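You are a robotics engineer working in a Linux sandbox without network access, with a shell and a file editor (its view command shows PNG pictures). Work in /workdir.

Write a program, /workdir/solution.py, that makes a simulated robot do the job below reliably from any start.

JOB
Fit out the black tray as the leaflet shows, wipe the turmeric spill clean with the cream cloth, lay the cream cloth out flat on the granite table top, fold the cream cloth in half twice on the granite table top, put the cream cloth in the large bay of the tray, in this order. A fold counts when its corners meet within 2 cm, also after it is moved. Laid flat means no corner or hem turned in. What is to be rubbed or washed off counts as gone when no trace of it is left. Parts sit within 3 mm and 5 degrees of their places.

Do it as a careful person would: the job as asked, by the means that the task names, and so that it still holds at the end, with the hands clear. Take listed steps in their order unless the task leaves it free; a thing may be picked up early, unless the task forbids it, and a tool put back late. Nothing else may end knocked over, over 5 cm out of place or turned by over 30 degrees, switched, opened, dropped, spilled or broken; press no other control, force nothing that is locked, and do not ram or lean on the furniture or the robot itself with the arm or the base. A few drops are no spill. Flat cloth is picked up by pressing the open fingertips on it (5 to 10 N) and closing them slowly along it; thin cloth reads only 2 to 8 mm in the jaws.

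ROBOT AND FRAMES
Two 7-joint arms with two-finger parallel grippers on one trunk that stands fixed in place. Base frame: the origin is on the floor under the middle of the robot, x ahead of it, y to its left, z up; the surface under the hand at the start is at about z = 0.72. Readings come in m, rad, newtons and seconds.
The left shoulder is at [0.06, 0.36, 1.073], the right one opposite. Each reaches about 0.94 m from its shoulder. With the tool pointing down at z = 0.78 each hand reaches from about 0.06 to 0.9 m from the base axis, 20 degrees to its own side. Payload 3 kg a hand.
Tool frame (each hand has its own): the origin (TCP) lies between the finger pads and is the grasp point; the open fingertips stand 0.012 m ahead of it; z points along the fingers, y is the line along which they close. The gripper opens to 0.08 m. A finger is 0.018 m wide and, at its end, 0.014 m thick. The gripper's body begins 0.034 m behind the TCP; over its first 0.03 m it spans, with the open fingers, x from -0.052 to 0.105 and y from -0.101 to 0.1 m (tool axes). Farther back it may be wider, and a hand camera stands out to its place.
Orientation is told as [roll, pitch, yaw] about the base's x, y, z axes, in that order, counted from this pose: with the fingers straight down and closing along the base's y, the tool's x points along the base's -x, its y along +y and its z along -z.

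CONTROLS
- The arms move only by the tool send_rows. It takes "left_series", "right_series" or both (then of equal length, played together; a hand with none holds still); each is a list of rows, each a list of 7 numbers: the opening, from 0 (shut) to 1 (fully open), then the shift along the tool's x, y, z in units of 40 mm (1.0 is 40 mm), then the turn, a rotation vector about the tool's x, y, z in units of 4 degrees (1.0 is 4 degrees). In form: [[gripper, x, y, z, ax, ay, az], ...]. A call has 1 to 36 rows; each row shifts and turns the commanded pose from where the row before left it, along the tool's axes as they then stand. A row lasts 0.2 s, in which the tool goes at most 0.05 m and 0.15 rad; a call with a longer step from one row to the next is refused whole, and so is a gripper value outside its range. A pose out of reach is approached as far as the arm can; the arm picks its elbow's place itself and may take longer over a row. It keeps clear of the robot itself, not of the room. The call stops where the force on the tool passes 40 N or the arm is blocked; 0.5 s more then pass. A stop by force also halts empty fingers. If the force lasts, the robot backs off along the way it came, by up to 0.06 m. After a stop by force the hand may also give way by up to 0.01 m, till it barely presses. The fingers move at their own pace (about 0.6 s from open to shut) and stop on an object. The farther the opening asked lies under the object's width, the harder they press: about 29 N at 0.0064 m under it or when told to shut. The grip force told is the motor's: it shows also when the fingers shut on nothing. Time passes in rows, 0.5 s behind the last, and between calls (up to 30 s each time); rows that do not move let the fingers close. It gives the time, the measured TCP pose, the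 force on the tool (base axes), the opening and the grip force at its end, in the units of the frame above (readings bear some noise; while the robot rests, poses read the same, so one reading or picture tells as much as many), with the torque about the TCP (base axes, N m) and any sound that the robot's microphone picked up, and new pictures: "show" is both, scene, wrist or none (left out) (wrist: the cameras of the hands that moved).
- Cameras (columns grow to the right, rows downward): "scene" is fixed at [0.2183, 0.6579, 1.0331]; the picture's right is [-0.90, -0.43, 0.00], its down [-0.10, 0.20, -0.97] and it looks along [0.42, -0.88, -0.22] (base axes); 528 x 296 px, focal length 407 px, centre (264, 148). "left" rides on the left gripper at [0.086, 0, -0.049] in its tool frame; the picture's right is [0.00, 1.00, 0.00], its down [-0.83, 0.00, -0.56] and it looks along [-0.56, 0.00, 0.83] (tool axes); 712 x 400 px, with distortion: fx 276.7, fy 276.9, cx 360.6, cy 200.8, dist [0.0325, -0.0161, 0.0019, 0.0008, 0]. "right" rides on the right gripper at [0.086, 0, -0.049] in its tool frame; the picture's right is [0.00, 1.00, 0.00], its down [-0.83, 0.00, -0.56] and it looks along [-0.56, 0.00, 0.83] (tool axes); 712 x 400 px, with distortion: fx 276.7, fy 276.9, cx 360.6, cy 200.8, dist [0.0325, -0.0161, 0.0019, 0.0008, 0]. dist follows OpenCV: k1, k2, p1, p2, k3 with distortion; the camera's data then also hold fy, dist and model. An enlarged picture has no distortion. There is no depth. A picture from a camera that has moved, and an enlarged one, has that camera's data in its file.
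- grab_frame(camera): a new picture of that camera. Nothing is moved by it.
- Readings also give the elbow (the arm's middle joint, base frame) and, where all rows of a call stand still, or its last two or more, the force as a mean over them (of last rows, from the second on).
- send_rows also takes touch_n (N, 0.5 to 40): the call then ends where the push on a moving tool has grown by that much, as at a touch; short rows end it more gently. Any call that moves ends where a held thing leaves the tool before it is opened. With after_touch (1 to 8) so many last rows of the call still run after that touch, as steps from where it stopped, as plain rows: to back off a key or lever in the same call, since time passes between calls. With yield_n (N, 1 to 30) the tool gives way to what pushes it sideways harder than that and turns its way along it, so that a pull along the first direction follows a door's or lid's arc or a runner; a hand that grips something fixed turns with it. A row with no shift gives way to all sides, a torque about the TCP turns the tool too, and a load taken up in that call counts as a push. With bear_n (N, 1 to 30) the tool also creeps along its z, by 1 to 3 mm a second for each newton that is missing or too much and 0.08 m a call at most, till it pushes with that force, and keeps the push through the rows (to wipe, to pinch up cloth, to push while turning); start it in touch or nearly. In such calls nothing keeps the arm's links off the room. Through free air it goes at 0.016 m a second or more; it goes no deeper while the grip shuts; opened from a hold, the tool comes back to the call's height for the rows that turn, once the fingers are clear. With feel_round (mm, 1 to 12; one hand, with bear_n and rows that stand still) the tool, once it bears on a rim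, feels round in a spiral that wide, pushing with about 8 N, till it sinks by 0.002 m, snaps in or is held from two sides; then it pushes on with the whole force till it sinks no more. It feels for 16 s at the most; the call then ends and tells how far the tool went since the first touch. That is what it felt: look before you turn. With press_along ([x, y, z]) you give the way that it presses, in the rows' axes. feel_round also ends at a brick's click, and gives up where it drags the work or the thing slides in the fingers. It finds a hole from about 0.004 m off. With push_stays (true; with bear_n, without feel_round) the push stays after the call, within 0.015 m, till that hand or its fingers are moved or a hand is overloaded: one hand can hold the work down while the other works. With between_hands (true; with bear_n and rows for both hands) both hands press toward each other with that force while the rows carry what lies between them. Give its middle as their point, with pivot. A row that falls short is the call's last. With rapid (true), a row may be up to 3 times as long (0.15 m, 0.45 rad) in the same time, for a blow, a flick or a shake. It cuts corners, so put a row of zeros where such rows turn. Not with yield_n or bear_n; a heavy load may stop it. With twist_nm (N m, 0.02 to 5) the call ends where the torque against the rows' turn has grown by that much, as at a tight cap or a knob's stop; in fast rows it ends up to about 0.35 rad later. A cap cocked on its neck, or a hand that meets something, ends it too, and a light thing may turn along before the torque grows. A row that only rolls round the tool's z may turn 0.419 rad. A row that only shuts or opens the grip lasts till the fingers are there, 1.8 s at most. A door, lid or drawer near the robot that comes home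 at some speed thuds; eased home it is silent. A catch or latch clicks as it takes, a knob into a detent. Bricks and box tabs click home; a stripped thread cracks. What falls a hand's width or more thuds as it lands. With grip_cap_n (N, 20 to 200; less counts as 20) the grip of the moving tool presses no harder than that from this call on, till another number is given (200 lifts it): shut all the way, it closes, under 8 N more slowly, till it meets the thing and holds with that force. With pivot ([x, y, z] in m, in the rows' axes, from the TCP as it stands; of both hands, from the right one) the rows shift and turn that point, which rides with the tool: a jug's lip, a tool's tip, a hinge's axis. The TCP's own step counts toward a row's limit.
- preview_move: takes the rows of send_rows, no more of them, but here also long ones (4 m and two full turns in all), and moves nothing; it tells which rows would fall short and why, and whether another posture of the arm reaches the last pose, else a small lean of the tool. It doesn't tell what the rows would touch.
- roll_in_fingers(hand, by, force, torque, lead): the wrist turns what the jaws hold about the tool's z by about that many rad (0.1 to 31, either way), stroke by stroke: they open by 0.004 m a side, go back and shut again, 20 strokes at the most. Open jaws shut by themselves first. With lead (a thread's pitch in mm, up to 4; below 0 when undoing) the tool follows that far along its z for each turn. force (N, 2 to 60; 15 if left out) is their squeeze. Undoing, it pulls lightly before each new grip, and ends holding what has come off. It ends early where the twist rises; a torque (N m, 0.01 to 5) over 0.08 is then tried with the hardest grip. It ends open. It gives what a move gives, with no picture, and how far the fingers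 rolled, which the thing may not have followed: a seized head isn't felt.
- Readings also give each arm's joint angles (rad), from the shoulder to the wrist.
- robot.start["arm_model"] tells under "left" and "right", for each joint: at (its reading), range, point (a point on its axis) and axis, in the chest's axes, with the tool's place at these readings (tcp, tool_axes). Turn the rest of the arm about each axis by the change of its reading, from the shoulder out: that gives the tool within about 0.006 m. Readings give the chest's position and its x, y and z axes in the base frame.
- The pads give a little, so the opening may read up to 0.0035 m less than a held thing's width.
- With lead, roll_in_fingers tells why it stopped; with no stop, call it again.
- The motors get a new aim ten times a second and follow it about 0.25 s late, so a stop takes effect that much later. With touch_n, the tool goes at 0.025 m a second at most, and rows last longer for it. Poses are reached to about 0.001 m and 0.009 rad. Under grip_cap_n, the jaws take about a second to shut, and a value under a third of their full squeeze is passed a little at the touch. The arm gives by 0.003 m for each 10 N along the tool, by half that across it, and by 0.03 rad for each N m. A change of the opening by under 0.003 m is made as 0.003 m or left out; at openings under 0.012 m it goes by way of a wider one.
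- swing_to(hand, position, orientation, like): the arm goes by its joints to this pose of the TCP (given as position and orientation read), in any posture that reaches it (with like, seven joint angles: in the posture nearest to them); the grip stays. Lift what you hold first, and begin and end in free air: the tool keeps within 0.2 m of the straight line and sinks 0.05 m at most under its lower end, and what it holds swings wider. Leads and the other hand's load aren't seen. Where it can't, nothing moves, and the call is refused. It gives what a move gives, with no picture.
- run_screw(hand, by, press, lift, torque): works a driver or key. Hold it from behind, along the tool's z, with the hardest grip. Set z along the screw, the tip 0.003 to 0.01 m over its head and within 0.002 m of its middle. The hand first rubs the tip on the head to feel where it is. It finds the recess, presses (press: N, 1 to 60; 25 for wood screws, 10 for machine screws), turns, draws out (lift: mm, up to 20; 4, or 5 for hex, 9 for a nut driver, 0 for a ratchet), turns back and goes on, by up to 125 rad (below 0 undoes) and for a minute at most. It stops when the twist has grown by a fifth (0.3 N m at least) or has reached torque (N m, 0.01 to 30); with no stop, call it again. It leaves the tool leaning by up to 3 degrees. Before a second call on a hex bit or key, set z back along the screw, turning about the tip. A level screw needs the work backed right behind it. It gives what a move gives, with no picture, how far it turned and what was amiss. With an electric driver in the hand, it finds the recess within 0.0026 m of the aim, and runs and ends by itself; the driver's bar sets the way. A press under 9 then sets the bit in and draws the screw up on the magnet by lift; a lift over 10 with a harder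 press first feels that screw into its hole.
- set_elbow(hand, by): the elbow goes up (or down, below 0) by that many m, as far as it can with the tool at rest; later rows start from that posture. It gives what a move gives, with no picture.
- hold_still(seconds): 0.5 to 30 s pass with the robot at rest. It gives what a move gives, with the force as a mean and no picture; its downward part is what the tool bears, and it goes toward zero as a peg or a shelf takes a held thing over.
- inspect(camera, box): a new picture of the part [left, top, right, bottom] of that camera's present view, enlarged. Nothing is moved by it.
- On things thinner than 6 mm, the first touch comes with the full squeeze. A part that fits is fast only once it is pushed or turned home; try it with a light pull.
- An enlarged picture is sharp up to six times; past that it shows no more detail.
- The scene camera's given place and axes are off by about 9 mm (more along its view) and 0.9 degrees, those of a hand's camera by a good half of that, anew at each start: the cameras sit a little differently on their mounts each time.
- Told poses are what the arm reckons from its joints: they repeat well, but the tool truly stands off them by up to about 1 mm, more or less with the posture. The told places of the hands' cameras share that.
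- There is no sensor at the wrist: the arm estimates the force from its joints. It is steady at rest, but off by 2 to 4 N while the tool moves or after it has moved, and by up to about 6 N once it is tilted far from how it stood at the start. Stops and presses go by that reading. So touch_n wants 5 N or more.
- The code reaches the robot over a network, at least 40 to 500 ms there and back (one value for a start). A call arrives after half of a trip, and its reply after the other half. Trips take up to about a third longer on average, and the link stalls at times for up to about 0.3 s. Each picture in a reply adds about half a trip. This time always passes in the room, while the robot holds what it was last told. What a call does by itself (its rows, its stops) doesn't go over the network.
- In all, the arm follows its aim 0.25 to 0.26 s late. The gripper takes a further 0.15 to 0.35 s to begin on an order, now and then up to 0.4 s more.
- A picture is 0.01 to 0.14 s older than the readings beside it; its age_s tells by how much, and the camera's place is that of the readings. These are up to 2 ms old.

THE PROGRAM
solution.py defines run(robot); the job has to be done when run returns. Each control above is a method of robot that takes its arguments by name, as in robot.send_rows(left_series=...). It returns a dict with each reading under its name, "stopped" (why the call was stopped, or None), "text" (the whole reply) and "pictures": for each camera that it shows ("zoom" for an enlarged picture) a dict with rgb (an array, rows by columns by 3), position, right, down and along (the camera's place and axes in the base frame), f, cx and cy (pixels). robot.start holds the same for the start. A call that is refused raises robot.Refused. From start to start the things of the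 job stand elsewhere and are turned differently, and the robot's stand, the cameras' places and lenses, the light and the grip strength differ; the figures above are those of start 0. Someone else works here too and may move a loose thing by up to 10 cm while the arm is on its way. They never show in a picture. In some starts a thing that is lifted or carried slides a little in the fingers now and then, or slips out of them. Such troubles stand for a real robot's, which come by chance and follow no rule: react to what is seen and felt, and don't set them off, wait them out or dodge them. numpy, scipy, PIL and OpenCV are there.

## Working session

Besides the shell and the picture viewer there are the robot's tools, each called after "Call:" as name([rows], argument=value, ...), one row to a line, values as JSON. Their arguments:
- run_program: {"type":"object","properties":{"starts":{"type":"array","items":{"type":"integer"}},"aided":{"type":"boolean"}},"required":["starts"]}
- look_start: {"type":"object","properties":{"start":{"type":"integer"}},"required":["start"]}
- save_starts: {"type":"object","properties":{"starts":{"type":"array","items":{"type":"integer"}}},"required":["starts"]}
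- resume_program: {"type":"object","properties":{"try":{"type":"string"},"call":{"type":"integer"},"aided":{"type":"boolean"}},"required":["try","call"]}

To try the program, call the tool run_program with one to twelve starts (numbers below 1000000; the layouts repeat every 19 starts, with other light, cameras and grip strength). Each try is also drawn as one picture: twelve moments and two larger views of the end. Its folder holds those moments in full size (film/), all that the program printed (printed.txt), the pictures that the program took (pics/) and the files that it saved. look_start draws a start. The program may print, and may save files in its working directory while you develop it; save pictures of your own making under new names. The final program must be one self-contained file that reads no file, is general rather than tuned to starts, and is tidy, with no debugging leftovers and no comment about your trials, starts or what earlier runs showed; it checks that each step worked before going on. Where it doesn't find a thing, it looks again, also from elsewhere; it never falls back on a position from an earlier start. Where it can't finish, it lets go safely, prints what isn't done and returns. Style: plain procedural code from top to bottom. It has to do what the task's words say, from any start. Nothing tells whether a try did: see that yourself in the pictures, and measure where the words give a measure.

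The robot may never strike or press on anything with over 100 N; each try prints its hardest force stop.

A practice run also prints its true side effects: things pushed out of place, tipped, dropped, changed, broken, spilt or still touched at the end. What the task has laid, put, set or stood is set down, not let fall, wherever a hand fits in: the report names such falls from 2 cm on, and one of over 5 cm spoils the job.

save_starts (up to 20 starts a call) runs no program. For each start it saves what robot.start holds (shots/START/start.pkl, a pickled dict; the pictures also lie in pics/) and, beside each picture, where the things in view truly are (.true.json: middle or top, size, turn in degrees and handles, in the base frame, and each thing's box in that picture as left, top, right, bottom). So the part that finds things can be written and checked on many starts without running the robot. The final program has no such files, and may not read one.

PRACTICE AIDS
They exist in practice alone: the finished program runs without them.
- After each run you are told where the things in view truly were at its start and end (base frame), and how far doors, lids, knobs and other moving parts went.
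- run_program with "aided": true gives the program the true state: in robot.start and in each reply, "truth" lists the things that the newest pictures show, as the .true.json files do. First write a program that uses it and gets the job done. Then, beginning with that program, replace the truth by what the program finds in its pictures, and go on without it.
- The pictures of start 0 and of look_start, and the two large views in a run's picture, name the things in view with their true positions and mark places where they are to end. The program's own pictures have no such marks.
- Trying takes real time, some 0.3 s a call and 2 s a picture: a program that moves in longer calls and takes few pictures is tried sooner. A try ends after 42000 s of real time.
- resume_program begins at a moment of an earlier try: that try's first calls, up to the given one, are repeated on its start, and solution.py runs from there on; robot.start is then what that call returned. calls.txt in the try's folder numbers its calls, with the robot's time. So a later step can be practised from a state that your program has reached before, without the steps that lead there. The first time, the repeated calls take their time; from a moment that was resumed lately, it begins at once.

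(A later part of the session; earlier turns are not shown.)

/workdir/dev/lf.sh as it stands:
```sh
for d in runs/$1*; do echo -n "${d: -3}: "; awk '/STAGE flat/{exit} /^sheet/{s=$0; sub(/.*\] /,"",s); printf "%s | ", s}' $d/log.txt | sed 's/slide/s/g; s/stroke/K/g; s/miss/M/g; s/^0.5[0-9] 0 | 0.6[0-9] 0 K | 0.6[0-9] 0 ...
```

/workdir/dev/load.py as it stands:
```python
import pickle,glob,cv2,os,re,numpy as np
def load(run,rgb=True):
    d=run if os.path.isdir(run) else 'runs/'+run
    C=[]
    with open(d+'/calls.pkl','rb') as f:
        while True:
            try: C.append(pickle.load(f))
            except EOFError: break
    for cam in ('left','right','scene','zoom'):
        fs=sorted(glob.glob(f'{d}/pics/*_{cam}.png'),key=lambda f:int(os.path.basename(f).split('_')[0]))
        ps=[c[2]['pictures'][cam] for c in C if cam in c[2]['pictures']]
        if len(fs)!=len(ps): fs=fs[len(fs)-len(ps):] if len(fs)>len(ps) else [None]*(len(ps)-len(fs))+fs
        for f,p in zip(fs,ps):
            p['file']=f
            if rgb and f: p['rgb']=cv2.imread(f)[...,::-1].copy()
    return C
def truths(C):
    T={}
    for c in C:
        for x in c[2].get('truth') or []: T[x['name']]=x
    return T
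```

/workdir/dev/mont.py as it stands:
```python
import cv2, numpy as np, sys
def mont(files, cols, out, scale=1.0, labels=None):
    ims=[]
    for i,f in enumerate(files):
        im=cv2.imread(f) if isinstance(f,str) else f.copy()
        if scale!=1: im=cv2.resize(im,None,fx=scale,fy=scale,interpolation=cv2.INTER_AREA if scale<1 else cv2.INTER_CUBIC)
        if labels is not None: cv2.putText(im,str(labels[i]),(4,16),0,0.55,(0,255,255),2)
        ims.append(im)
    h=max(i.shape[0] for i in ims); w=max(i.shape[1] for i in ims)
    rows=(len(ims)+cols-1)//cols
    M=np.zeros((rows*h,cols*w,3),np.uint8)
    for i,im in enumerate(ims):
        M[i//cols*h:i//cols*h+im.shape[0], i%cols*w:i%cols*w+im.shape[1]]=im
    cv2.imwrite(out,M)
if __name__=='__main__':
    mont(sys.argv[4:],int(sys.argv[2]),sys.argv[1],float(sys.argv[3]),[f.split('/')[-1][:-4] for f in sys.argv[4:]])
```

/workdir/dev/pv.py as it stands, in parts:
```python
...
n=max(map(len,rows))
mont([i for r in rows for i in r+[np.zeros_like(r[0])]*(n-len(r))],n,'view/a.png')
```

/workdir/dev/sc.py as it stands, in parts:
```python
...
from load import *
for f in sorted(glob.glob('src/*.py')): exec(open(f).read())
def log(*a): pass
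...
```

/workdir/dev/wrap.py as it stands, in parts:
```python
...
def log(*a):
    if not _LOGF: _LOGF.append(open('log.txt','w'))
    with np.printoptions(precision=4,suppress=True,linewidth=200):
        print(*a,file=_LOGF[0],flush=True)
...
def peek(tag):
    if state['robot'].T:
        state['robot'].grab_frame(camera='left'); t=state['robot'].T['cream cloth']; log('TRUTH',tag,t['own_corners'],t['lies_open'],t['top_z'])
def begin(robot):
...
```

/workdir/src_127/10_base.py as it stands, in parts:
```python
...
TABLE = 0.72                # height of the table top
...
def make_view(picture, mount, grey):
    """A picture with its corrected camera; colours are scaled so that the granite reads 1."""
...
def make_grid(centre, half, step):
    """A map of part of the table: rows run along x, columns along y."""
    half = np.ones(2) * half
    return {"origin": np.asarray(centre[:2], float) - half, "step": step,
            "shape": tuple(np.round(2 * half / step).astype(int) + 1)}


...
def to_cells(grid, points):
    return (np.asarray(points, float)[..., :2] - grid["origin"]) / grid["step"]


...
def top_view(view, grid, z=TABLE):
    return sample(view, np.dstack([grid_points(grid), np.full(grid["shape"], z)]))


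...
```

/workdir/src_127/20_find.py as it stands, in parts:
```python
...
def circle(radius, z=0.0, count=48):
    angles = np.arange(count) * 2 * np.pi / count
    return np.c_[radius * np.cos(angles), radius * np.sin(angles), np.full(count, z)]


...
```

```bash
cd /workdir; python3 - <<'E'
import sys,glob,pickle; sys.path.insert(0,'dev')
from load import *
from mont import mont
for f in sorted(glob.glob('src/*.py')): exec(open(f).read())
ims=[];L=[]
for r in ['runs/%s_start%d'%(a,i) for a in (128,129) for i in (470,471,494,492)]:
    C=load(r,rgb=False); S=pickle.load(open(r+'/state_wiped.pkl','rb')); j=0
    for l in open(r+'/log.txt'):
        if l.startswith('  #') and 'grab_frame' in l: n=int(l.split()[0][1:]); h=l.split()[2]; T=np.array(eval(l[l.index('[['):l.index(']]')+2])) if '[[' in l else None
        if l.startswith('sheet'):
            j+=1
            if j==4: break
    p=C[n][2]['pictures'][h]; p['rgb']=cv2.imread(p['file'])[...,::-1].copy()
    g=make_grid(T[:2,:2].mean(0)+(0.04,0),(0.07,0.16),0.0005); rgb,_=top_view(make_view(p,S['mount'][h],S['grey'][h]),g,TABLE+0.004)
    im=np.clip(rgb**0.8*105,0,255).astype(np.uint8)
    for q in T: cv2.circle(im,tuple(int(x) for x in to_cells(g,q)[::-1]),4,(0,0,255),-1)
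    ims.append(cv2.resize(im[::-1,::-1,::-1].copy(),None,fx=.52,fy=.52,interpolation=cv2.INTER_AREA)); L.append(r[5:8]+' '+r[-3:]); print(L[-1],T[:2],[x['top_z'] for x in C[n][2]['truth'] if 'cloth' in x['name']])
mont(ims,4,'view/a.png',1,L)
E
awk '/^sheet/{c++} c==3' runs/129_start494/log.txt | grep '#' | tail -9 | cut -c1-230
```

```text
128 470 [[ 0.343  0.21   0.721]
 [ 0.321 -0.062  0.722]] [0.738]
128 471 [[ 0.369  0.182  0.721]
 [ 0.356 -0.091  0.721]] [0.753]
128 494 [[ 0.34   0.183  0.721]
 [ 0.318 -0.088  0.722]] [0.738]
128 492 [[ 0.319  0.179  0.721]
 [ 0.306 -0.091  0.722]] [0.739]
129 470 [[ 0.343  0.21   0.721]
 [ 0.352 -0.067  0.723]] [0.753]
129 471 [[ 0.354  0.173  0.721]
 [ 0.376 -0.099  0.722]] [0.739]
129 494 [[ 0.335  0.182  0.721]
 [ 0.341 -0.095  0.723]] [0.745]
129 492 [[ 0.314  0.185  0.721]
 [ 0.323 -0.091  0.723]] [0.745]
  #122 292.8 send_  L [0.7371, 0.1638, 1.079] [0.0, 0.0, -1.564] F[-1.0, 0.6, -0.3] w0.0025 R [0.7367, -0.0716, 1.0788] [0.002, 0.002, 1.567] F[-1.0, 0.3, -0.1] w0.0025 
  #123 297.7 send_  L [0.3955, 0.1646, 0.7388] [-0.002, 0.002, -1.571] F[-0.6, 1.8, 2.6] w0.0025 R [0.3963, -0.0716, 0.7377] [0.003, -0.005, 1.569] F[-0.7, -0.5, 1.8] w0.0024 
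  #124 299.7 send_ {'bear_n': 8} L [0.3954, 0.1649, 0.7353] [-0.003, 0.003, -1.569] F[-0.3, 1.5, 6.9] w0.0025 R [0.3967, -0.0715, 0.735] [0.003, -0.005, 1.569] F[-3.0, -1.5, 8.3] w0.0024 
  #125 302.9 send_ {'bear_n': 8} L [0.3959, 0.1644, 0.7351] [-0.007, -0.002, -1.58] F[0.3, 1.3, 7.8] w0.0497 R [0.3961, -0.0706, 0.735] [-0.004, 0.0, 1.571] F[0.8, 0.7, 6.0] w0.0496 
  #126 304.5 send_  L [0.3952, 0.1645, 0.7935] [-0.002, 0.004, -1.571] F[1.7, 1.5, -0.1] w0.0797 R [0.3968, -0.0714, 0.7923] [-0.002, 0.002, 1.569] F[-0.5, -0.6, -1.1] w0.05 
  #127 308.4 send_  L [0.5355, 0.0467, 1.0405] [-0.005, 0.302, -0.005] F[-0.1, 0.4, 0.2] w0.0797 R [0.3817, -0.4408, 0.9888] [0.007, 0.002, 0.007] F[-1.4, 2.3, 0.9] w0.05 
  #128 grab_frame left ([[0.335, 0.182, 0.721], [0.341, -0.095, 0.723], [0.656, -0.063, 0.721], [0.618, 0.214, 0.722]], 0.85) SPILL
  #129 312.4 send_  L [0.3796, 0.4796, 0.9893] [0.002, -0.002, -0.002] F[0.6, 0.8, 0.7] w0.0797 R [0.4013, -0.0052, 1.0384] [-0.003, 0.298, -0.003] F[-0.1, -0.6, -0.5] w0.08 
  #130 grab_frame right ([[0.335, 0.182, 0.721], [0.341, -0.095, 0.723], [0.656, -0.063, 0.721], [0.618, 0.214, 0.722]], 0.85) SPILL
```

View /workdir/view/a.png

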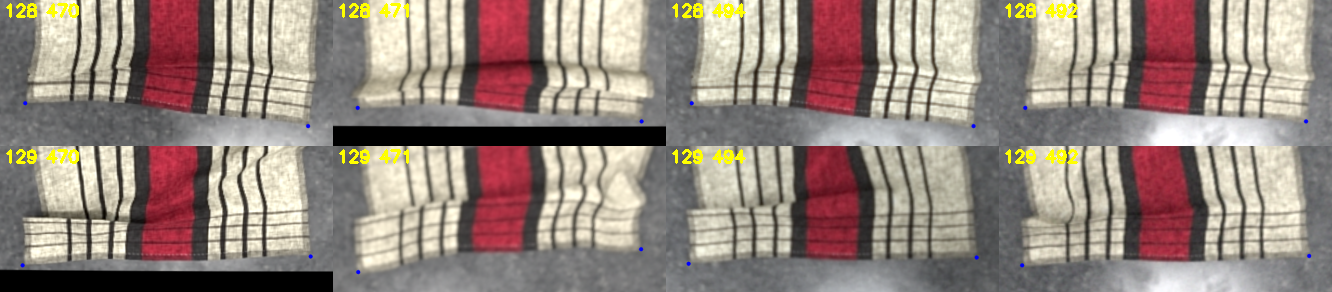

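```bash
cd /workdir; ls; wc -l src/*; cat src/10_base.py
```

```text
__pycache__
dev
pics
runs
shots
solution.py
src
src_068
src_074
src_076
src_077
src_082
src_083
src_091
src_094
src_127
src_old
start0
view
  376 src/10_base.py
  366 src/20_find.py
  437 src/30_parts.py
  257 src/40_see.py
  325 src/50_cloth.py
  296 src/60_fold.py
   23 src/90_run.py
 2080 total
"""Fit out the tray, wipe up the spill, then spread, fold and stow the cloth."""

import contextlib
import itertools
import re

import cv2
import numpy as np
from scipy import ndimage
from scipy.optimize import least_squares
from scipy.spatial.transform import Rotation

HANDS = ("left", "right")
SIDE = {"left": 1.0, "right": -1.0}
OTHER = {"left": "right", "right": "left"}
TABLE = 0.72                # height of the table top
TIP = 0.012                 # fingertips ahead of the TCP
JAW = 0.08                  # full opening
TRAVEL = TABLE + 0.16       # TCP height that clears everything but the leaflet
HOVER = TABLE + 0.075       # TCP height that clears the cloth
UP = np.array([0.0, 0.0, 1.0])

state = {}                  # the robot, its last reading and what has been seen so far


# ---------------------------------------------------------------- geometry

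def unit(vector):
    vector = np.asarray(vector, float)
    return vector / max(np.linalg.norm(vector), 1e-9)


def heading(vector):
    return float(np.arctan2(vector[1], vector[0]))


def direction(angle):
    return np.array([np.cos(angle), np.sin(angle)])


def left_of(vector):
    return np.array([-vector[1], vector[0]])


def wrap(angle, period=2 * np.pi):
    return (angle + period / 2) % period - period / 2


def at(xy, z):
    return np.array([xy[0], xy[1], z], float)


def spin(yaw):
    return Rotation.from_euler("z", yaw).as_matrix()


def tool(yaw=0.0, lean=0.0):
    """Tool axes: fingers down, leant so that the camera rises, then turned by yaw."""
    return spin(yaw) @ Rotation.from_euler("y", lean).as_matrix() @ np.diag([-1.0, 1.0, -1.0])


def tipped(axes, way, angle):
    """Tool axes with the wrist tipped over toward a direction on the table."""
    return Rotation.from_rotvec(angle * at(left_of(way), 0)).as_matrix() @ axes


def tips_at(point, axes):
    """The pose that brings the middle of the fingertips to a point."""
    return point - TIP * axes[:, 2], axes


def tool_yaw(axes):
    return heading(axes[:, 1]) - np.pi / 2


def shoulder(hand):
    return np.array([0.06, 0.36 * SIDE[hand], 1.073])


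def wrist_twist(hand, position, yaw):
    """How far the last joint stands from the middle of its range."""
    return wrap(yaw - heading(at(position, 0) - shoulder(hand)) + SIDE[hand] * np.pi / 4)


def reachable(hand, position, axes):
    to_flange = position - 0.207 * axes[:, 2] - shoulder(hand)
    along = to_flange @ axes[:, 2]
    across = np.linalg.norm(to_flange - along * axes[:, 2])
    stretch = np.hypot(along, across - 0.088)
    return 0.2 < stretch < 0.705 and abs(wrist_twist(hand, position, tool_yaw(axes))) < 2.55


def easy_yaw(hand, position, yaw):
    """Of a yaw and its opposite, the one that is easier on the wrist."""
    return min((yaw, yaw + np.pi), key=lambda y: abs(wrist_twist(hand, position, y)))


# ---------------------------------------------------------------- motion

def pose(hand):
    reading = state["reading"]
    turn = Rotation.from_euler("xyz", reading[hand + "_orientation"]).as_matrix()
    return np.array(reading[hand + "_position"], float), turn @ tool()


def opening(hand):
    return state["reading"][hand + "_grip_width"]


def holds_cloth(hand):
    return 0.001 < opening(hand) < 0.016


def make_rows(hand, track):
    position, axes = pose(hand)
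    rows = []
    for point in track:
        if len(point) > 2:
            state["grip"][hand] = point[2]
        shift = axes.T @ (point[0] - position) / 0.04
        turn = np.degrees(Rotation.from_matrix(axes.T @ point[1]).as_rotvec()) / 4
        grip = float(np.clip(state["grip"][hand] / JAW, 0, 1))
        rows.append([grip] + shift.tolist() + turn.tolist())
        position, axes = point[:2]
    return rows


def play(tracks, **options):
    """Take each hand through its list of (position, axes[, opening]), one pose a row."""
    while all(tracks.values()):
        series = {hand + "_series": make_rows(hand, track[:36]) for hand, track in tracks.items()}
        reading = state["reading"] = state["robot"].send_rows(**series, **options)
        done = 36
        if slip := re.search(r"row (\d+).*held thing left", reading["stopped"] or ""):
            # A pleat that only settles in the jaws stops the call too; then the rest is played.
            state["reading"] = state["robot"].hold_still(seconds=0.5)
            if not all(holds_cloth(hand) for hand in tracks if state["grip"][hand] == 0):
                return False
            done = min(reversed(range(int(slip[1]))), key=lambda row: sum(
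                np.linalg.norm(track[row][0] - pose(hand)[0]) for hand, track in tracks.items()))
        elif reading["stopped"] or "out of reach" in reading["text"]:
            return False
        tracks = {hand: track[done:] for hand, track in tracks.items()}
    return True


def between(hand, start, goal, shares):
    """Poses on the straight way between two poses; the wrist turns within its range."""
    yaws = [tool_yaw(axes) for _, axes in (start, goal)]
    bearings = [heading(position - shoulder(hand)) for position, _ in (start, goal)]
    turn = (wrist_twist(hand, goal[0], yaws[1]) + bearings[1]
            - wrist_twist(hand, start[0], yaws[0]) - bearings[0])
    tilt = Rotation.from_matrix((spin(turn) @ start[1]).T @ goal[1]).as_rotvec()
    poses = [(start[0] + share * (goal[0] - start[0]),
              spin(share * turn) @ start[1] @ Rotation.from_rotvec(share * tilt).as_matrix())
             for share in shares]
    return poses, abs(turn) + np.linalg.norm(tilt)


def follow(paths, speed=0.2, settle=0, **options):
    """Take the hands together through equally many waypoints (position, axes)."""
    tracks = {hand: [pose(hand)] for hand in paths}
    for goals in zip(*paths.values()):
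        count = 1
        for hand, goal in zip(paths, goals):
            start = tracks[hand][-1]
            count = max(count, np.linalg.norm(goal[0] - start[0]) / (0.2 * speed),
                        between(hand, start, goal, [])[1] / 0.14)
        count = int(np.ceil(count))
        for hand, goal in zip(paths, goals):
            shares = np.arange(1, count + 1) / count
            tracks[hand] += between(hand, tracks[hand][-1], goal, shares)[0]
    return play({hand: track[1:] + track[-1:] * settle for hand, track in tracks.items()},
                **options)


def move(hand, position, axes=None, speed=0.2, **options):
    axes = pose(hand)[1] if axes is None else axes
    return follow({hand: [(np.asarray(position, float), axes)]}, speed, **options)


def rise(hand, height, speed=0.2, slack=0.005):
    position = pose(hand)[0]
    if position[2] < height - slack:
        move(hand, at(position, height), speed=speed)


def set_jaws(hands, width, rows=3, **options):
    """Change the opening evenly over some rows, with the hands at rest."""
    tracks = {}
    for hand in hands:
        widths = np.linspace(opening(hand), width, rows + 1)[1:].tolist() + [width] * 2
        tracks[hand] = [(*pose(hand), w) for w in widths]
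    return play(tracks, **options)


# ---------------------------------------------------------------- cameras

def make_view(picture, mount, grey):
    """A picture with its corrected camera; colours are scaled so that the granite reads 1."""
    axes = np.array([picture["right"], picture["down"], picture["along"]], float).T
    matrix = np.array([[picture["f"], 0, picture["cx"]],
                       [0, picture.get("fy", picture["f"]), picture["cy"]], [0, 0, 1.0]])
    return {"rgb": (picture["rgb"] / grey).astype(np.float32),
            "position": np.array(picture["position"], float) + axes @ mount[:3],
            "axes": axes @ Rotation.from_rotvec(mount[3:6]).as_matrix(),
            "matrix": matrix, "dist": np.array(picture.get("dist", np.zeros(5)), float)}


def hand_view(hand, picture):
    view = make_view(picture, state["mount"][hand], state["grey"][hand])
    position, axes = pose(OTHER[hand])
    body = position + box_corners((-0.055, -0.105, -0.2), (0.11, 0.105, -0.03)) @ axes.T
    view["clear"] = ~(finger_shade(view, "left") | finger_shade(view, "right")
                      | silhouette(view, body))
    return view


def look(hand):
    return hand_view(hand, state["robot"].grab_frame(camera=hand)["pictures"][hand])


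def project(view, points):
    local = (np.asarray(points) - view["position"]) @ view["axes"]
    depth = np.maximum(local[..., 2], 1e-3)
    x, y = local[..., 0] / depth, local[..., 1] / depth
    square = np.minimum(x * x + y * y, 3.0)
    k1, k2, p1, p2 = view["dist"][:4]
    radial = 1 + k1 * square + k2 * square ** 2
    u, v = np.clip(x, -2, 2), np.clip(y, -2, 2)
    x = x * radial + 2 * p1 * u * v + p2 * (square + 2 * u * u)
    y = y * radial + p1 * (square + 2 * v * v) + 2 * p2 * u * v
    matrix = view["matrix"]
    return np.stack([x * matrix[0, 0] + matrix[0, 2], y * matrix[1, 1] + matrix[1, 2]], -1)


def cast(view, pixels, z):
    """Where the rays through some pixels meet the level z."""
    pixels = np.asarray(pixels, float).reshape(-1, 1, 2)
    flat = cv2.undistortPoints(pixels, view["matrix"], view["dist"]).reshape(-1, 2)
    rays = np.c_[flat, np.ones(len(flat))] @ view["axes"].T
    reach = (z - view["position"][2]) / np.minimum(rays[:, 2], -1e-3)
    return view["position"] + rays * reach[:, None]


def make_grid(centre, half, step):
    """A map of part of the table: rows run along x, columns along y."""
    half = np.ones(2) * half
    return {"origin": np.asarray(centre[:2], float) - half, "step": step,
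            "shape": tuple(np.round(2 * half / step).astype(int) + 1)}


def to_world(grid, cells):
    return grid["origin"] + np.asarray(cells, float) * grid["step"]


def to_cells(grid, points):
    return (np.asarray(points, float)[..., :2] - grid["origin"]) / grid["step"]


def grid_points(grid):
    return to_world(grid, np.moveaxis(np.indices(grid["shape"]), 0, -1))


def sample(view, points):
    """The colours at an array of world points, and which of these points are in sight."""
    pixels = project(view, points).astype(np.float32)
    clear = view.get("clear", np.ones(view["rgb"].shape[:2], bool)).astype(np.float32)
    seen = cv2.remap(clear, pixels, None, cv2.INTER_LINEAR) > 0.99
    return cv2.remap(view["rgb"], pixels, None, cv2.INTER_LINEAR), seen


def top_view(view, grid, z=TABLE):
    return sample(view, np.dstack([grid_points(grid), np.full(grid["shape"], z)]))


def box_corners(low, high):
    return np.array([[x, y, z] for x in (low[0], high[0]) for y in (low[1], high[1])
                     for z in (low[2], high[2])])


def silhouette(view, corners):
    """The pixels covered by the convex body with these corners."""
    mask = np.zeros(view["rgb"].shape[:2], np.uint8)
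    edges = np.linspace(corners[:, None], corners[None], 12).reshape(-1, 3)
    ahead = edges[(edges - view["position"]) @ view["axes"][:, 2] > 0.02]
    if len(ahead):
        pixels = np.clip(project(view, ahead), -20000, 20000).astype(np.int32)
        cv2.fillConvexPoly(mask, cv2.convexHull(pixels), 1)
    return mask > 0


def finger_shade(view, hand):
    """The pixels that a hand's own fingers cover."""
    position, axes = pose(hand)
    inner = opening(hand) / 2
    finger = np.vstack([box_corners((-0.011, inner - 0.001, -0.012), (0.011, inner + 0.017, 0.013)),
                        box_corners((-0.012, inner, -0.032), (0.012, inner + 0.028, -0.022))])
    return np.logical_or(*[silhouette(view, position + (finger * [1, side, 1]) @ axes.T)
                           for side in (1, -1)])


def blobs(mask, least=1):
    """The connected patches of a mask with at least so many pixels, largest first."""
    labels, _ = ndimage.label(mask, np.ones((3, 3)))
    sizes = np.bincount(labels.ravel())[1:]
    return [labels == i + 1 for i in np.argsort(-sizes)[:12] if sizes[i] >= least]


def morph(mask, operation, radius):
    disc = cv2.getStructuringElement(cv2.MORPH_ELLIPSE, (2 * radius + 1, 2 * radius + 1))
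    return cv2.morphologyEx(mask.astype(np.uint8), operation, disc) > 0


def blur(image, sigma):
    return cv2.GaussianBlur(image.astype(np.float32), (0, 0), sigma)


def match_speckle(views, grid):
    """Pixel pairs that show the same speck of granite in two views."""
    maps = []
    for view in views:
        rgb, seen = top_view(view, grid)
        grey = rgb.mean(2) / np.median(rgb[seen])
        maps.append((blur(grey, 1) - blur(grey, 5), seen))
    half, slack = 18, 24
    reach = half + slack
    pairs = []
    for row in range(reach, grid["shape"][0] - reach, 24):
        for column in range(reach, grid["shape"][1] - reach, 24):
            patch = np.s_[row - half:row + half + 1, column - half:column + half + 1]
            around = np.s_[row - reach:row + reach + 1, column - reach:column + reach + 1]
            if not all(seen[patch].all() for _, seen in maps) or maps[0][0][patch].std() > 0.09:
                continue
            score = cv2.matchTemplate(maps[1][0][around], maps[0][0][patch], cv2.TM_CCOEFF_NORMED)
            i, j = np.unravel_index(score.argmax(), score.shape)
            if score[i, j] < 0.5 or min(i, j) == 0 or max(i, j) == 2 * slack:
                continue
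            fine = [0.5 * (a - c) / (a - 2 * b + c - 1e-9)
                    for a, b, c in (score[i - 1:i + 2, j], score[i, j - 1:j + 2])]
            cells = [(row, column), (row + i - slack + fine[0], column + j - slack + fine[1])]
            pairs.append([project(view, at(to_world(grid, cell), TABLE))
                          for view, cell in zip(views, cells)])
    return np.array(pairs).reshape(-1, 2, 2)


def fit_mount(pictures, centre):
    """The shift and turn of a camera on its mount, and the granite's colour in it."""
    grid = make_grid(centre, 0.3, 0.001)
    views = [make_view(picture, np.zeros(6), 1.0) for picture in pictures]
    matches = {(a, b): match_speckle((views[a], views[b]), grid)
               for b in range(len(views)) for a in range(b)}
    matches = {key: pairs for key, pairs in matches.items() if len(pairs)}
    if sum(len(pairs) for pairs in matches.values()) < 40:
        raise RuntimeError("the hand cameras show too little of the table to be calibrated")
    # Unknown are the mount, the table's height and the arm's own small error in each view.
    spread = np.array([0.005] * 3 + [0.007] * 3 + [0.001]
                      + ([0.0005] * 3 + [0.0015] * 3) * len(pictures))

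    def misfit(guess):
        trial = [make_view({**picture, "rgb": np.zeros(3)}, guess[:6] + error, 1.0)
                 for picture, error in zip(pictures, guess[7:].reshape(-1, 6))]
        z = TABLE + guess[6]
        gaps = [(cast(trial[a], pairs[:, 0], z) - cast(trial[b], pairs[:, 1], z))[:, :2].ravel()
                for (a, b), pairs in matches.items()]
        return np.r_[weights * np.concatenate(gaps) / 0.0007, guess / spread], np.concatenate(gaps)

    guess, weights = np.zeros(len(spread)), 0.05
    for tolerance in (0.004, 0.002, 0.001, 0.0005, 0.0005):
        guess = least_squares(lambda g: misfit(g)[0], guess, x_scale=spread, max_nfev=4).x
        weights = 1 / (1 + (misfit(guess)[1] / tolerance) ** 2)
    guess[:3] -= guess[6] * views[0]["axes"][2]
    rgb, seen = top_view(views[0], make_grid((0.55, 0.0), (0.15, 0.45), 0.003))
    colours = rgb[seen]
    level = colours.sum(1) / np.median(colours.sum(1))
    return guess[:6], np.median(colours[abs(level - 1) < 0.25], axis=0)
```

```bash
cd /workdir; cat src/50_cloth.py
```

```text
# ---------------------------------------------------------------- handling the cloth

STROKE = TABLE + TIP + 0.005            # TCP height at which the fingertips catch a flap


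def room():
    """The x of the leaflet's front and the y of the tray's left side."""
    front = placed(state["leaflet"], [(0, side * LEAFLET_HALF, 0) for side in (1, -1)])
    return front[:, 0].min(), placed(state["tray"], standing_box(TRAY_SIZE))[:, 1].max()


def has_room(point):
    """Whether the hands can work all round a point on the table."""
    front, tray_side = room()
    return 0.42 < point[0] < front - 0.2 and tray_side + 0.2 < point[1] < 0.4


def press_margin(hand, points):
    """How well a hand can press on all of some points; below zero it cannot."""
    spans = np.linalg.norm(np.array(points) - shoulder(hand)[:2], axis=1)
    return min(0.785 - spans.max(), 0.3 * (spans.min() - 0.33))


def best_hand(points):
    return max(HANDS, key=lambda hand: press_margin(hand, points))


def come_down(cloth, spots, height=TABLE + TIP + 0.006):
    """Lower hands to their spots (xy, axes, opening), unless the cloth has been moved."""
    for hand, (_, _, width) in spots.items():
        state["grip"][hand] = width
    if not travel({hand: (at(xy, HOVER), axes) for hand, (xy, axes, _) in spots.items()}):
        return False
    return cloth_in_place(cloth, next(iter(spots))) and follow(
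        {hand: [(at(xy, height), axes)] for hand, (xy, axes, _) in spots.items()}, 0.08, settle=1)


def within_reach(hand, point):
    home = shoulder(hand)[:2]
    return home + (point - home) * min(1, 0.775 / np.linalg.norm(point - home))


def slide_cloth(cloth, route, width=0.06, force=8):
    """Press two fingertips on the cloth and take it along a route of (xy, turn so far)."""
    hand = best_hand([xy for xy, _ in route])
    bearing = heading((route[0][0] + route[-1][0]) / 2 - shoulder(hand)[:2])
    axes = tool(bearing - SIDE[hand] * np.pi / 4 - route[-1][1] / 2)
    if not come_down(cloth, {hand: (route[0][0], axes, width)}):
        return False
    play({hand: [pose(hand)] * 5}, bear_n=force)
    height = pose(hand)[0][2]
    arrived = follow({hand: [(at(xy, height), spin(turn) @ axes) for xy, turn in route[1:]]},
                     speed=0.12, bear_n=force)
    state["cloth"] = pose(hand)[0][:2] + spin(route[-1][1])[:2, :2] @ (state["cloth"] - route[0][0])
    return arrived


def shift_cloth(cloth, mark, goal, turn):
    """Slide the cloth so that a mark on it comes to a goal, or as near as one hand can."""
    start = cloth["centre"]
    if depth_in(cloth, start)[0] < 0.045:
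        start = to_world(MAP, np.unravel_index(cloth["depth"].argmax(), MAP["shape"]))
    start = np.maximum(start, (0, room()[1] + 0.06))
    end = goal + spin(turn)[:2, :2] @ (start - mark)
    if press_margin(best_hand([start, end]), [start, end]) < 0:
        end = np.array([0.55, 0.05])
    home = shoulder(best_hand([start, end]))[:2]
    halfway = (start + end) / 2 - home
    halfway *= max(1, min(0.46 / np.linalg.norm(halfway), 1 + 0.4 * np.linalg.norm(end - start)))
    width = np.clip(2 * depth_in(cloth, start)[0] - 0.05, 0.0, 0.06)
    slide_cloth(cloth, [(start, 0), (home + halfway, turn / 2), (end, turn)], width)


def stroke_open(cloth, way, depth):
    """Sweep the fingertips outward under a turned-in corner."""
    fold = outermost(cloth["outline"], way, 0.012)
    start, end = fold - (depth + 0.005) * way, fold + 0.8 * depth * way
    hand = best_hand([start, end])
    yaw = easy_yaw(hand, fold, heading(way))
    if come_down(cloth, {hand: (start, tool(yaw), 0.004)}, STROKE):
        move(hand, at(end, STROKE), speed=0.12)
        state["cloth"] = state["cloth"] + 0.5 * depth * way


def bar(stations, speed=0.2, **options):
    """Move both hands as the ends of a bar, through stations (middle, z, way, span, lean)."""
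    return follow({hand: [(at(middle + SIDE[hand] * span / 2 * left_of(direction(way)), z),
                           tipped(tool(way - SIDE[hand] * np.pi / 2), direction(way), lean))
                          for middle, z, way, span, lean in stations] for hand in HANDS},
                  speed, **options)


def bar_now():
    left, right = (pose(hand)[0][:2] for hand in HANDS)
    return (left + right) / 2, heading(left - right) - np.pi / 2, np.linalg.norm(left - right)


def swing_cloth(cloth, goal, turn):
    """Slide and turn the open cloth with both hands, which leaves no ripples in it."""
    span, way = 0.22, -turn / 2
    spots = {hand: (cloth["centre"] + SIDE[hand] * span / 2 * left_of(direction(way)),
                    tool(way - SIDE[hand] * np.pi / 2), 0.04) for hand in HANDS}
    if (depth_in(cloth, [xy for xy, _, _ in spots.values()]).min() < 0.035
            or min(press_margin(hand, [spots[hand][0]]) for hand in HANDS) < 0):
        shift_cloth(cloth, cloth["centre"], goal, turn)
    elif come_down(cloth, spots):
        play({hand: [pose(hand)] * 5 for hand in HANDS}, bear_n=8)
        bar([(cloth["centre"] + share * (goal - cloth["centre"]), pose("left")[0][2],
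              way + share * turn, span, 0) for share in np.arange(1, 7) / 6], speed=0.12, bear_n=8)
        state["cloth"] = goal


def pinch_up(cloth, spots, height=TABLE + TIP + 0.006):
    """Pinch up the cloth with some hands at their spots (xy, axes, opening); all or none."""
    if not come_down(cloth, spots, height):
        return False
    width = max(map(opening, spots))
    play({hand: [pose(hand)] * 6 for hand in spots}, bear_n=8, grip_cap_n=200)
    for _ in range(3):
        if set_jaws(spots, 0.0, rows=int(max(map(opening, spots)) / 0.006) + 2, bear_n=8):
            break
    log("WIDTH", *map(opening, spots))
    if all(map(holds_cloth, spots)):
        follow({hand: [(pose(hand)[0] + 0.015 * UP, pose(hand)[1])] for hand in spots}, speed=0.06)
    log("WIDTH", *map(opening, spots))
    if all(map(holds_cloth, spots)):
        return True
    set_jaws(spots, width, rows=1)
    return False


def corner_spots(left, right, inset, ahead, width):
    """Spots for pinching up the cloth beside two corners, so far ahead of them."""
    across = unit(left - right)
    return {hand: (corner - SIDE[hand] * inset * across - ahead * left_of(across),
                   tool(heading(-SIDE[hand] * across)), width)
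            for hand, corner in zip(HANDS, (left, right))}


def lay_down():
    """Set down whatever the hands still hold of the cloth, drawing it out as it sinks."""
    holding = [hand for hand in HANDS if holds_cloth(hand)]
    if holding:
        x, _, z = pose(holding[0])[0]
        step = np.array([np.clip(room()[0] - 0.16 - x, 0, z - STROKE), 0, STROKE + 0.02 - z])
        follow({hand: [(pose(hand)[0] + step, pose(hand)[1])] for hand in holding}, speed=0.15)
        state["cloth"] = pose(holding[0])[0][:2] - step[:2] / 2
    set_jaws(HANDS, 0.05, rows=1)


def hang_and_drape():
    """Let the cloth hang open from both hands, then draw it out on the table, held hem first."""
    middle, way, span = bar_now()
    front, tray_side = room()
    top = np.array([min(0.75, front - 0.08), min(middle[1], max(0.09, tray_side + 0.29))])
    stations = [(middle + 0.08 * direction(way), TABLE + 0.16, way, span, 0)]
    for back, height, lean in ((0.04, 0.36, 0), (0, 0.36, 0), (0.04, 0.325, 0), (0.12, 0.27, 0),
                               (0.31, 0.06, 0.5), (0.345, 0.04, 0.5), (0.34, 0.017, 0)):
        stations.append((top - (back, 0), TABLE + height, 0, span + 0.002, lean))
    if bar(stations[:3], settle=4) and bar(stations[3:], settle=1):
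        # Opened on the table, the fingertips pull the pleats flat.
        play({hand: [pose(hand)] * 5 for hand in HANDS}, bear_n=8)
        set_jaws(HANDS, 0.05, rows=6, bear_n=8)
        state["cloth"] = top - (0.2, 0)
    else:
        lay_down()


# ---------------------------------------------------------------- wiping

def plan_wipe(cloth, low, high):
    """Where to press on the cloth and how to turn it, so that it stays clear of everything
    while that point goes over a box on the table."""
    front, tray_side = room()
    points = to_world(MAP, 7 * np.argwhere(cloth["depth"][::7, ::7] > 0.55 * cloth["depth"].max()))
    options = []
    for turn in np.linspace(-1.6, 1.6, 17):
        reach = (cloth["outline"][::6] - points[:, None]) @ spin(turn)[:2, :2].T
        excess = np.c_[high[0] + reach[..., 0].max(1) - front + 0.02,
                       (0.29, tray_side + 0.02) - low - reach.min(1)]
        costs = (5 * excess.clip(0).sum(1) + np.linalg.norm(points - cloth["centre"], axis=1)
                 + 0.01 * abs(turn))
        options.append((costs.min(), points[costs.argmin()], turn))
    log("wipe plan", min(options, key=lambda option: option[0]), cloth["centre"], low, high)
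    return min(options, key=lambda option: option[0])[1:]


def scrub(low, high):
    """Rub the cloth to and fro over a box on the table, then slide it off to the left."""
    xs = np.linspace(low[0], high[0], int((high[0] - low[0]) / 0.02) + 2)
    lanes = [np.array([x, y]) for x in xs for y in (high[1], low[1], high[1])]
    hand = "left" if press_margin("left", lanes) > 0 else best_hand(lanes)
    aside = within_reach(hand, np.array([0.56, high[1] + 0.17]))
    for _ in range(5):
        cloth = scan_cloth()
        press, turn = plan_wipe(cloth, low, high)
        if press_margin(hand, [press]) < 0:
            shift_cloth(cloth, press, (lanes[0] + aside) / 2, turn)
        elif slide_cloth(cloth, [(press, 0)] + [(xy, turn) for xy in lanes + [aside]], 0.03, 15):
            return
    raise RuntimeError("the cloth could not be rubbed over the spill")


def wipe_spill():
    for spot in ((0.58, room()[1] + 0.22), (0.6, 0.25), (0.6, -0.25), (0.42, 0.0)):
        stain = find_stain(look_down_on(spot), spot, (0.2, 0.3), 0.12)
        if len(stain) > 100:
            break
    else:
        raise RuntimeError("the spill was not found")
    stain = stain[np.linalg.norm(stain - np.median(stain, axis=0), axis=1) < 0.12]
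    spot, half = (stain.min(0) + stain.max(0)) / 2, np.ptp(stain, axis=0) / 2 + 0.04
    for _ in range(4):
        scrub(stain.min(0) - 0.015, stain.max(0) + 0.015)
        stain = find_stain(look_down_on(spot, 0.18), spot, half, 0.07)
        if not len(stain):
            return
    raise RuntimeError("traces of the spill are left")


# ---------------------------------------------------------------- laying the cloth flat

# Ways to pinch beside a hem's corners, taken in turn: how far in, how far ahead, what opening.
PINCHES = ((0.016, 0.048, 0.045), (0.02, 0.017, 0.04), (0.02, 0.043, 0.075), (0.035, 0.028, 0.045))


def work_place():
    """Where the open cloth can be turned right round."""
    front, tray_side = room()
    return np.array([min(0.585, front - 0.26), max(0.1, tray_side + 0.3)])


def lies_flat(cloth, yaw):
    """Whether the cloth shows sides of full length and four sharp corners."""
    corners = corners_of(cloth, yaw)
    sides = np.linalg.norm(corners - np.roll(corners, -1, axis=0), axis=1)
    log("flat", np.round(1000 * (sides - np.tile(SHEET, 2))), (sides > 0.15).all() and np.round([1000 * bluntness(cloth, c) for c in corners]), corners.round(3).tolist())
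    return ((sides > np.tile(SHEET, 2) - 0.018).all()
            and max(bluntness(cloth, corner) for corner in corners) < 0.0115)


def open_by_hem(cloth, yaw, ideal, steps, long_hem):
    """Take one step toward hanging the cloth by its best hem, given the steps taken since it
    last hung and whether a long hem is preferred; tells which step it was."""
    front, tray_side = room()
    corners = corners_of(cloth, yaw)
    lacks = [shortfall(cloth, corner) for corner in ideal]
    turns = [wrap(np.pi / 2 - heading(ideal[i - 1] - ideal[i])) for i in range(4)]
    right = min(range(4), key=lambda i: max(lacks[i - 1][0], lacks[i][0], 0.02)
                + 0.04 * (i % 2 != long_hem) + 0.002 * abs(turns[i]))
    hem, turn = (ideal[right - 1] + ideal[right]) / 2, turns[right]
    goal = np.array([min(0.47, front - 0.375), max(0.04, tray_side + 0.24)])
    depth, way = max(lacks[right - 1], lacks[right], key=lambda lack: lack[0])
    wide_open = max(lack for lack, _ in lacks) < 0.1
    may_stroke = steps.count("stroke") < 2 and has_room(outermost(cloth["outline"], way, 0.012))
    pinch = PINCHES[steps.count("miss") % len(PINCHES)]
    if depth > 0.035 and may_stroke:
        stroke_open(cloth, way, min(depth + 0.01, 0.1))
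        return "stroke"
    if abs(turn) > (0.35 if wide_open else 1.7):
        swing_cloth(cloth, work_place(), np.clip(turn, -1.75, 1.75))
    elif np.abs((hem - goal) * (1, 0.5)).max() > 0.025 or abs(turn) > 0.35:
        if wide_open:
            swing_cloth(cloth, goal + spin(turn)[:2, :2] @ (cloth["centre"] - hem), turn)
        else:
            shift_cloth(cloth, hem, goal, turn)
    elif pinch_up(cloth, corner_spots(*spread_apart(corners[right - 1], corners[right]), *pinch)):
        hang_and_drape()
        return "hang"
    else:
        return "miss"
    return "slide"


def spread_apart(left, right):
    """Two points, moved apart if need be so that there is room for both hands."""
    more = max(0, 0.16 - np.linalg.norm(left - right)) / 2 * unit(left - right)
    return left + more, right - more


def draw_out(cloth, crosswise):
    """Take one step toward letting a heap hang from its right end and drawing it out to the
    left; tells which step it was."""
    tip, tray_side = loose_end(cloth), room()[1]
    if (press_margin("left", [tip]) < 0 or tip[1] < tray_side + 0.06
            or leaflet_gap(at(tip, TABLE)) < 0.08):
        shift_cloth(cloth, tip, work_place() - (0.05, 0.1), 0)
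        return "slide"
    inward = inward_at(cloth, tip)
    spot = tip + (0.028 if crosswise else 0.038) * inward
    yaw = easy_yaw("left", spot, heading(inward if crosswise else left_of(inward)))
    if not pinch_up(cloth, {"left": (spot, tool(yaw), 0.045)}):
        return "miss"
    start = np.array([0.53, max(-0.06, tray_side + 0.13)])
    top, *down = [(at(start + y * OUTWARD, TABLE + z), tool())
                  for y, z in ((0, 0.47), (0.05, 0.42), (0.43, 0.07), (0.47, 0.035))]
    if follow({"left": [(at(spot, TABLE + 0.2), tool(yaw)), top]}, settle=5):
        peek("hung")
        follow({"left": down})
    lay_down()
    state["cloth"] = start + 0.28 * OUTWARD
    return "hang"


def lay_flat():
    """Open the cloth out, its length across the robot's front; gives its outline."""
    steps, hangs = [], 0
    for _ in range(70):
        cloth = scan_cloth()
        yaw, ideal = fit_sheet(cloth)
        turn = wrap(np.pi / 2 - yaw + 0.3, np.pi) - 0.3
        log("sheet", cloth["centre"], round(yaw, 2), np.array([shortfall(cloth, c)[0] for c in ideal]), round(cloth["cover"], 2), hangs, *steps)
        if lies_flat(cloth, yaw):
            if np.abs((cloth["centre"] - work_place()) * (1, 0.6)).max() < 0.025 and abs(turn) < 0.18:
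                return cloth
            swing_cloth(cloth, work_place(), turn)
        elif cloth["cover"] < 0.4 or len(steps) > 9:
            steps.append(draw_out(cloth, steps.count("miss") % 2))
        else:
            steps.append(open_by_hem(cloth, yaw, ideal, steps, long_hem=hangs % 5 > 2))
        if "hang" in steps:
            steps, hangs = [], hangs + 1
    raise RuntimeError("the cloth would not lie flat")
```

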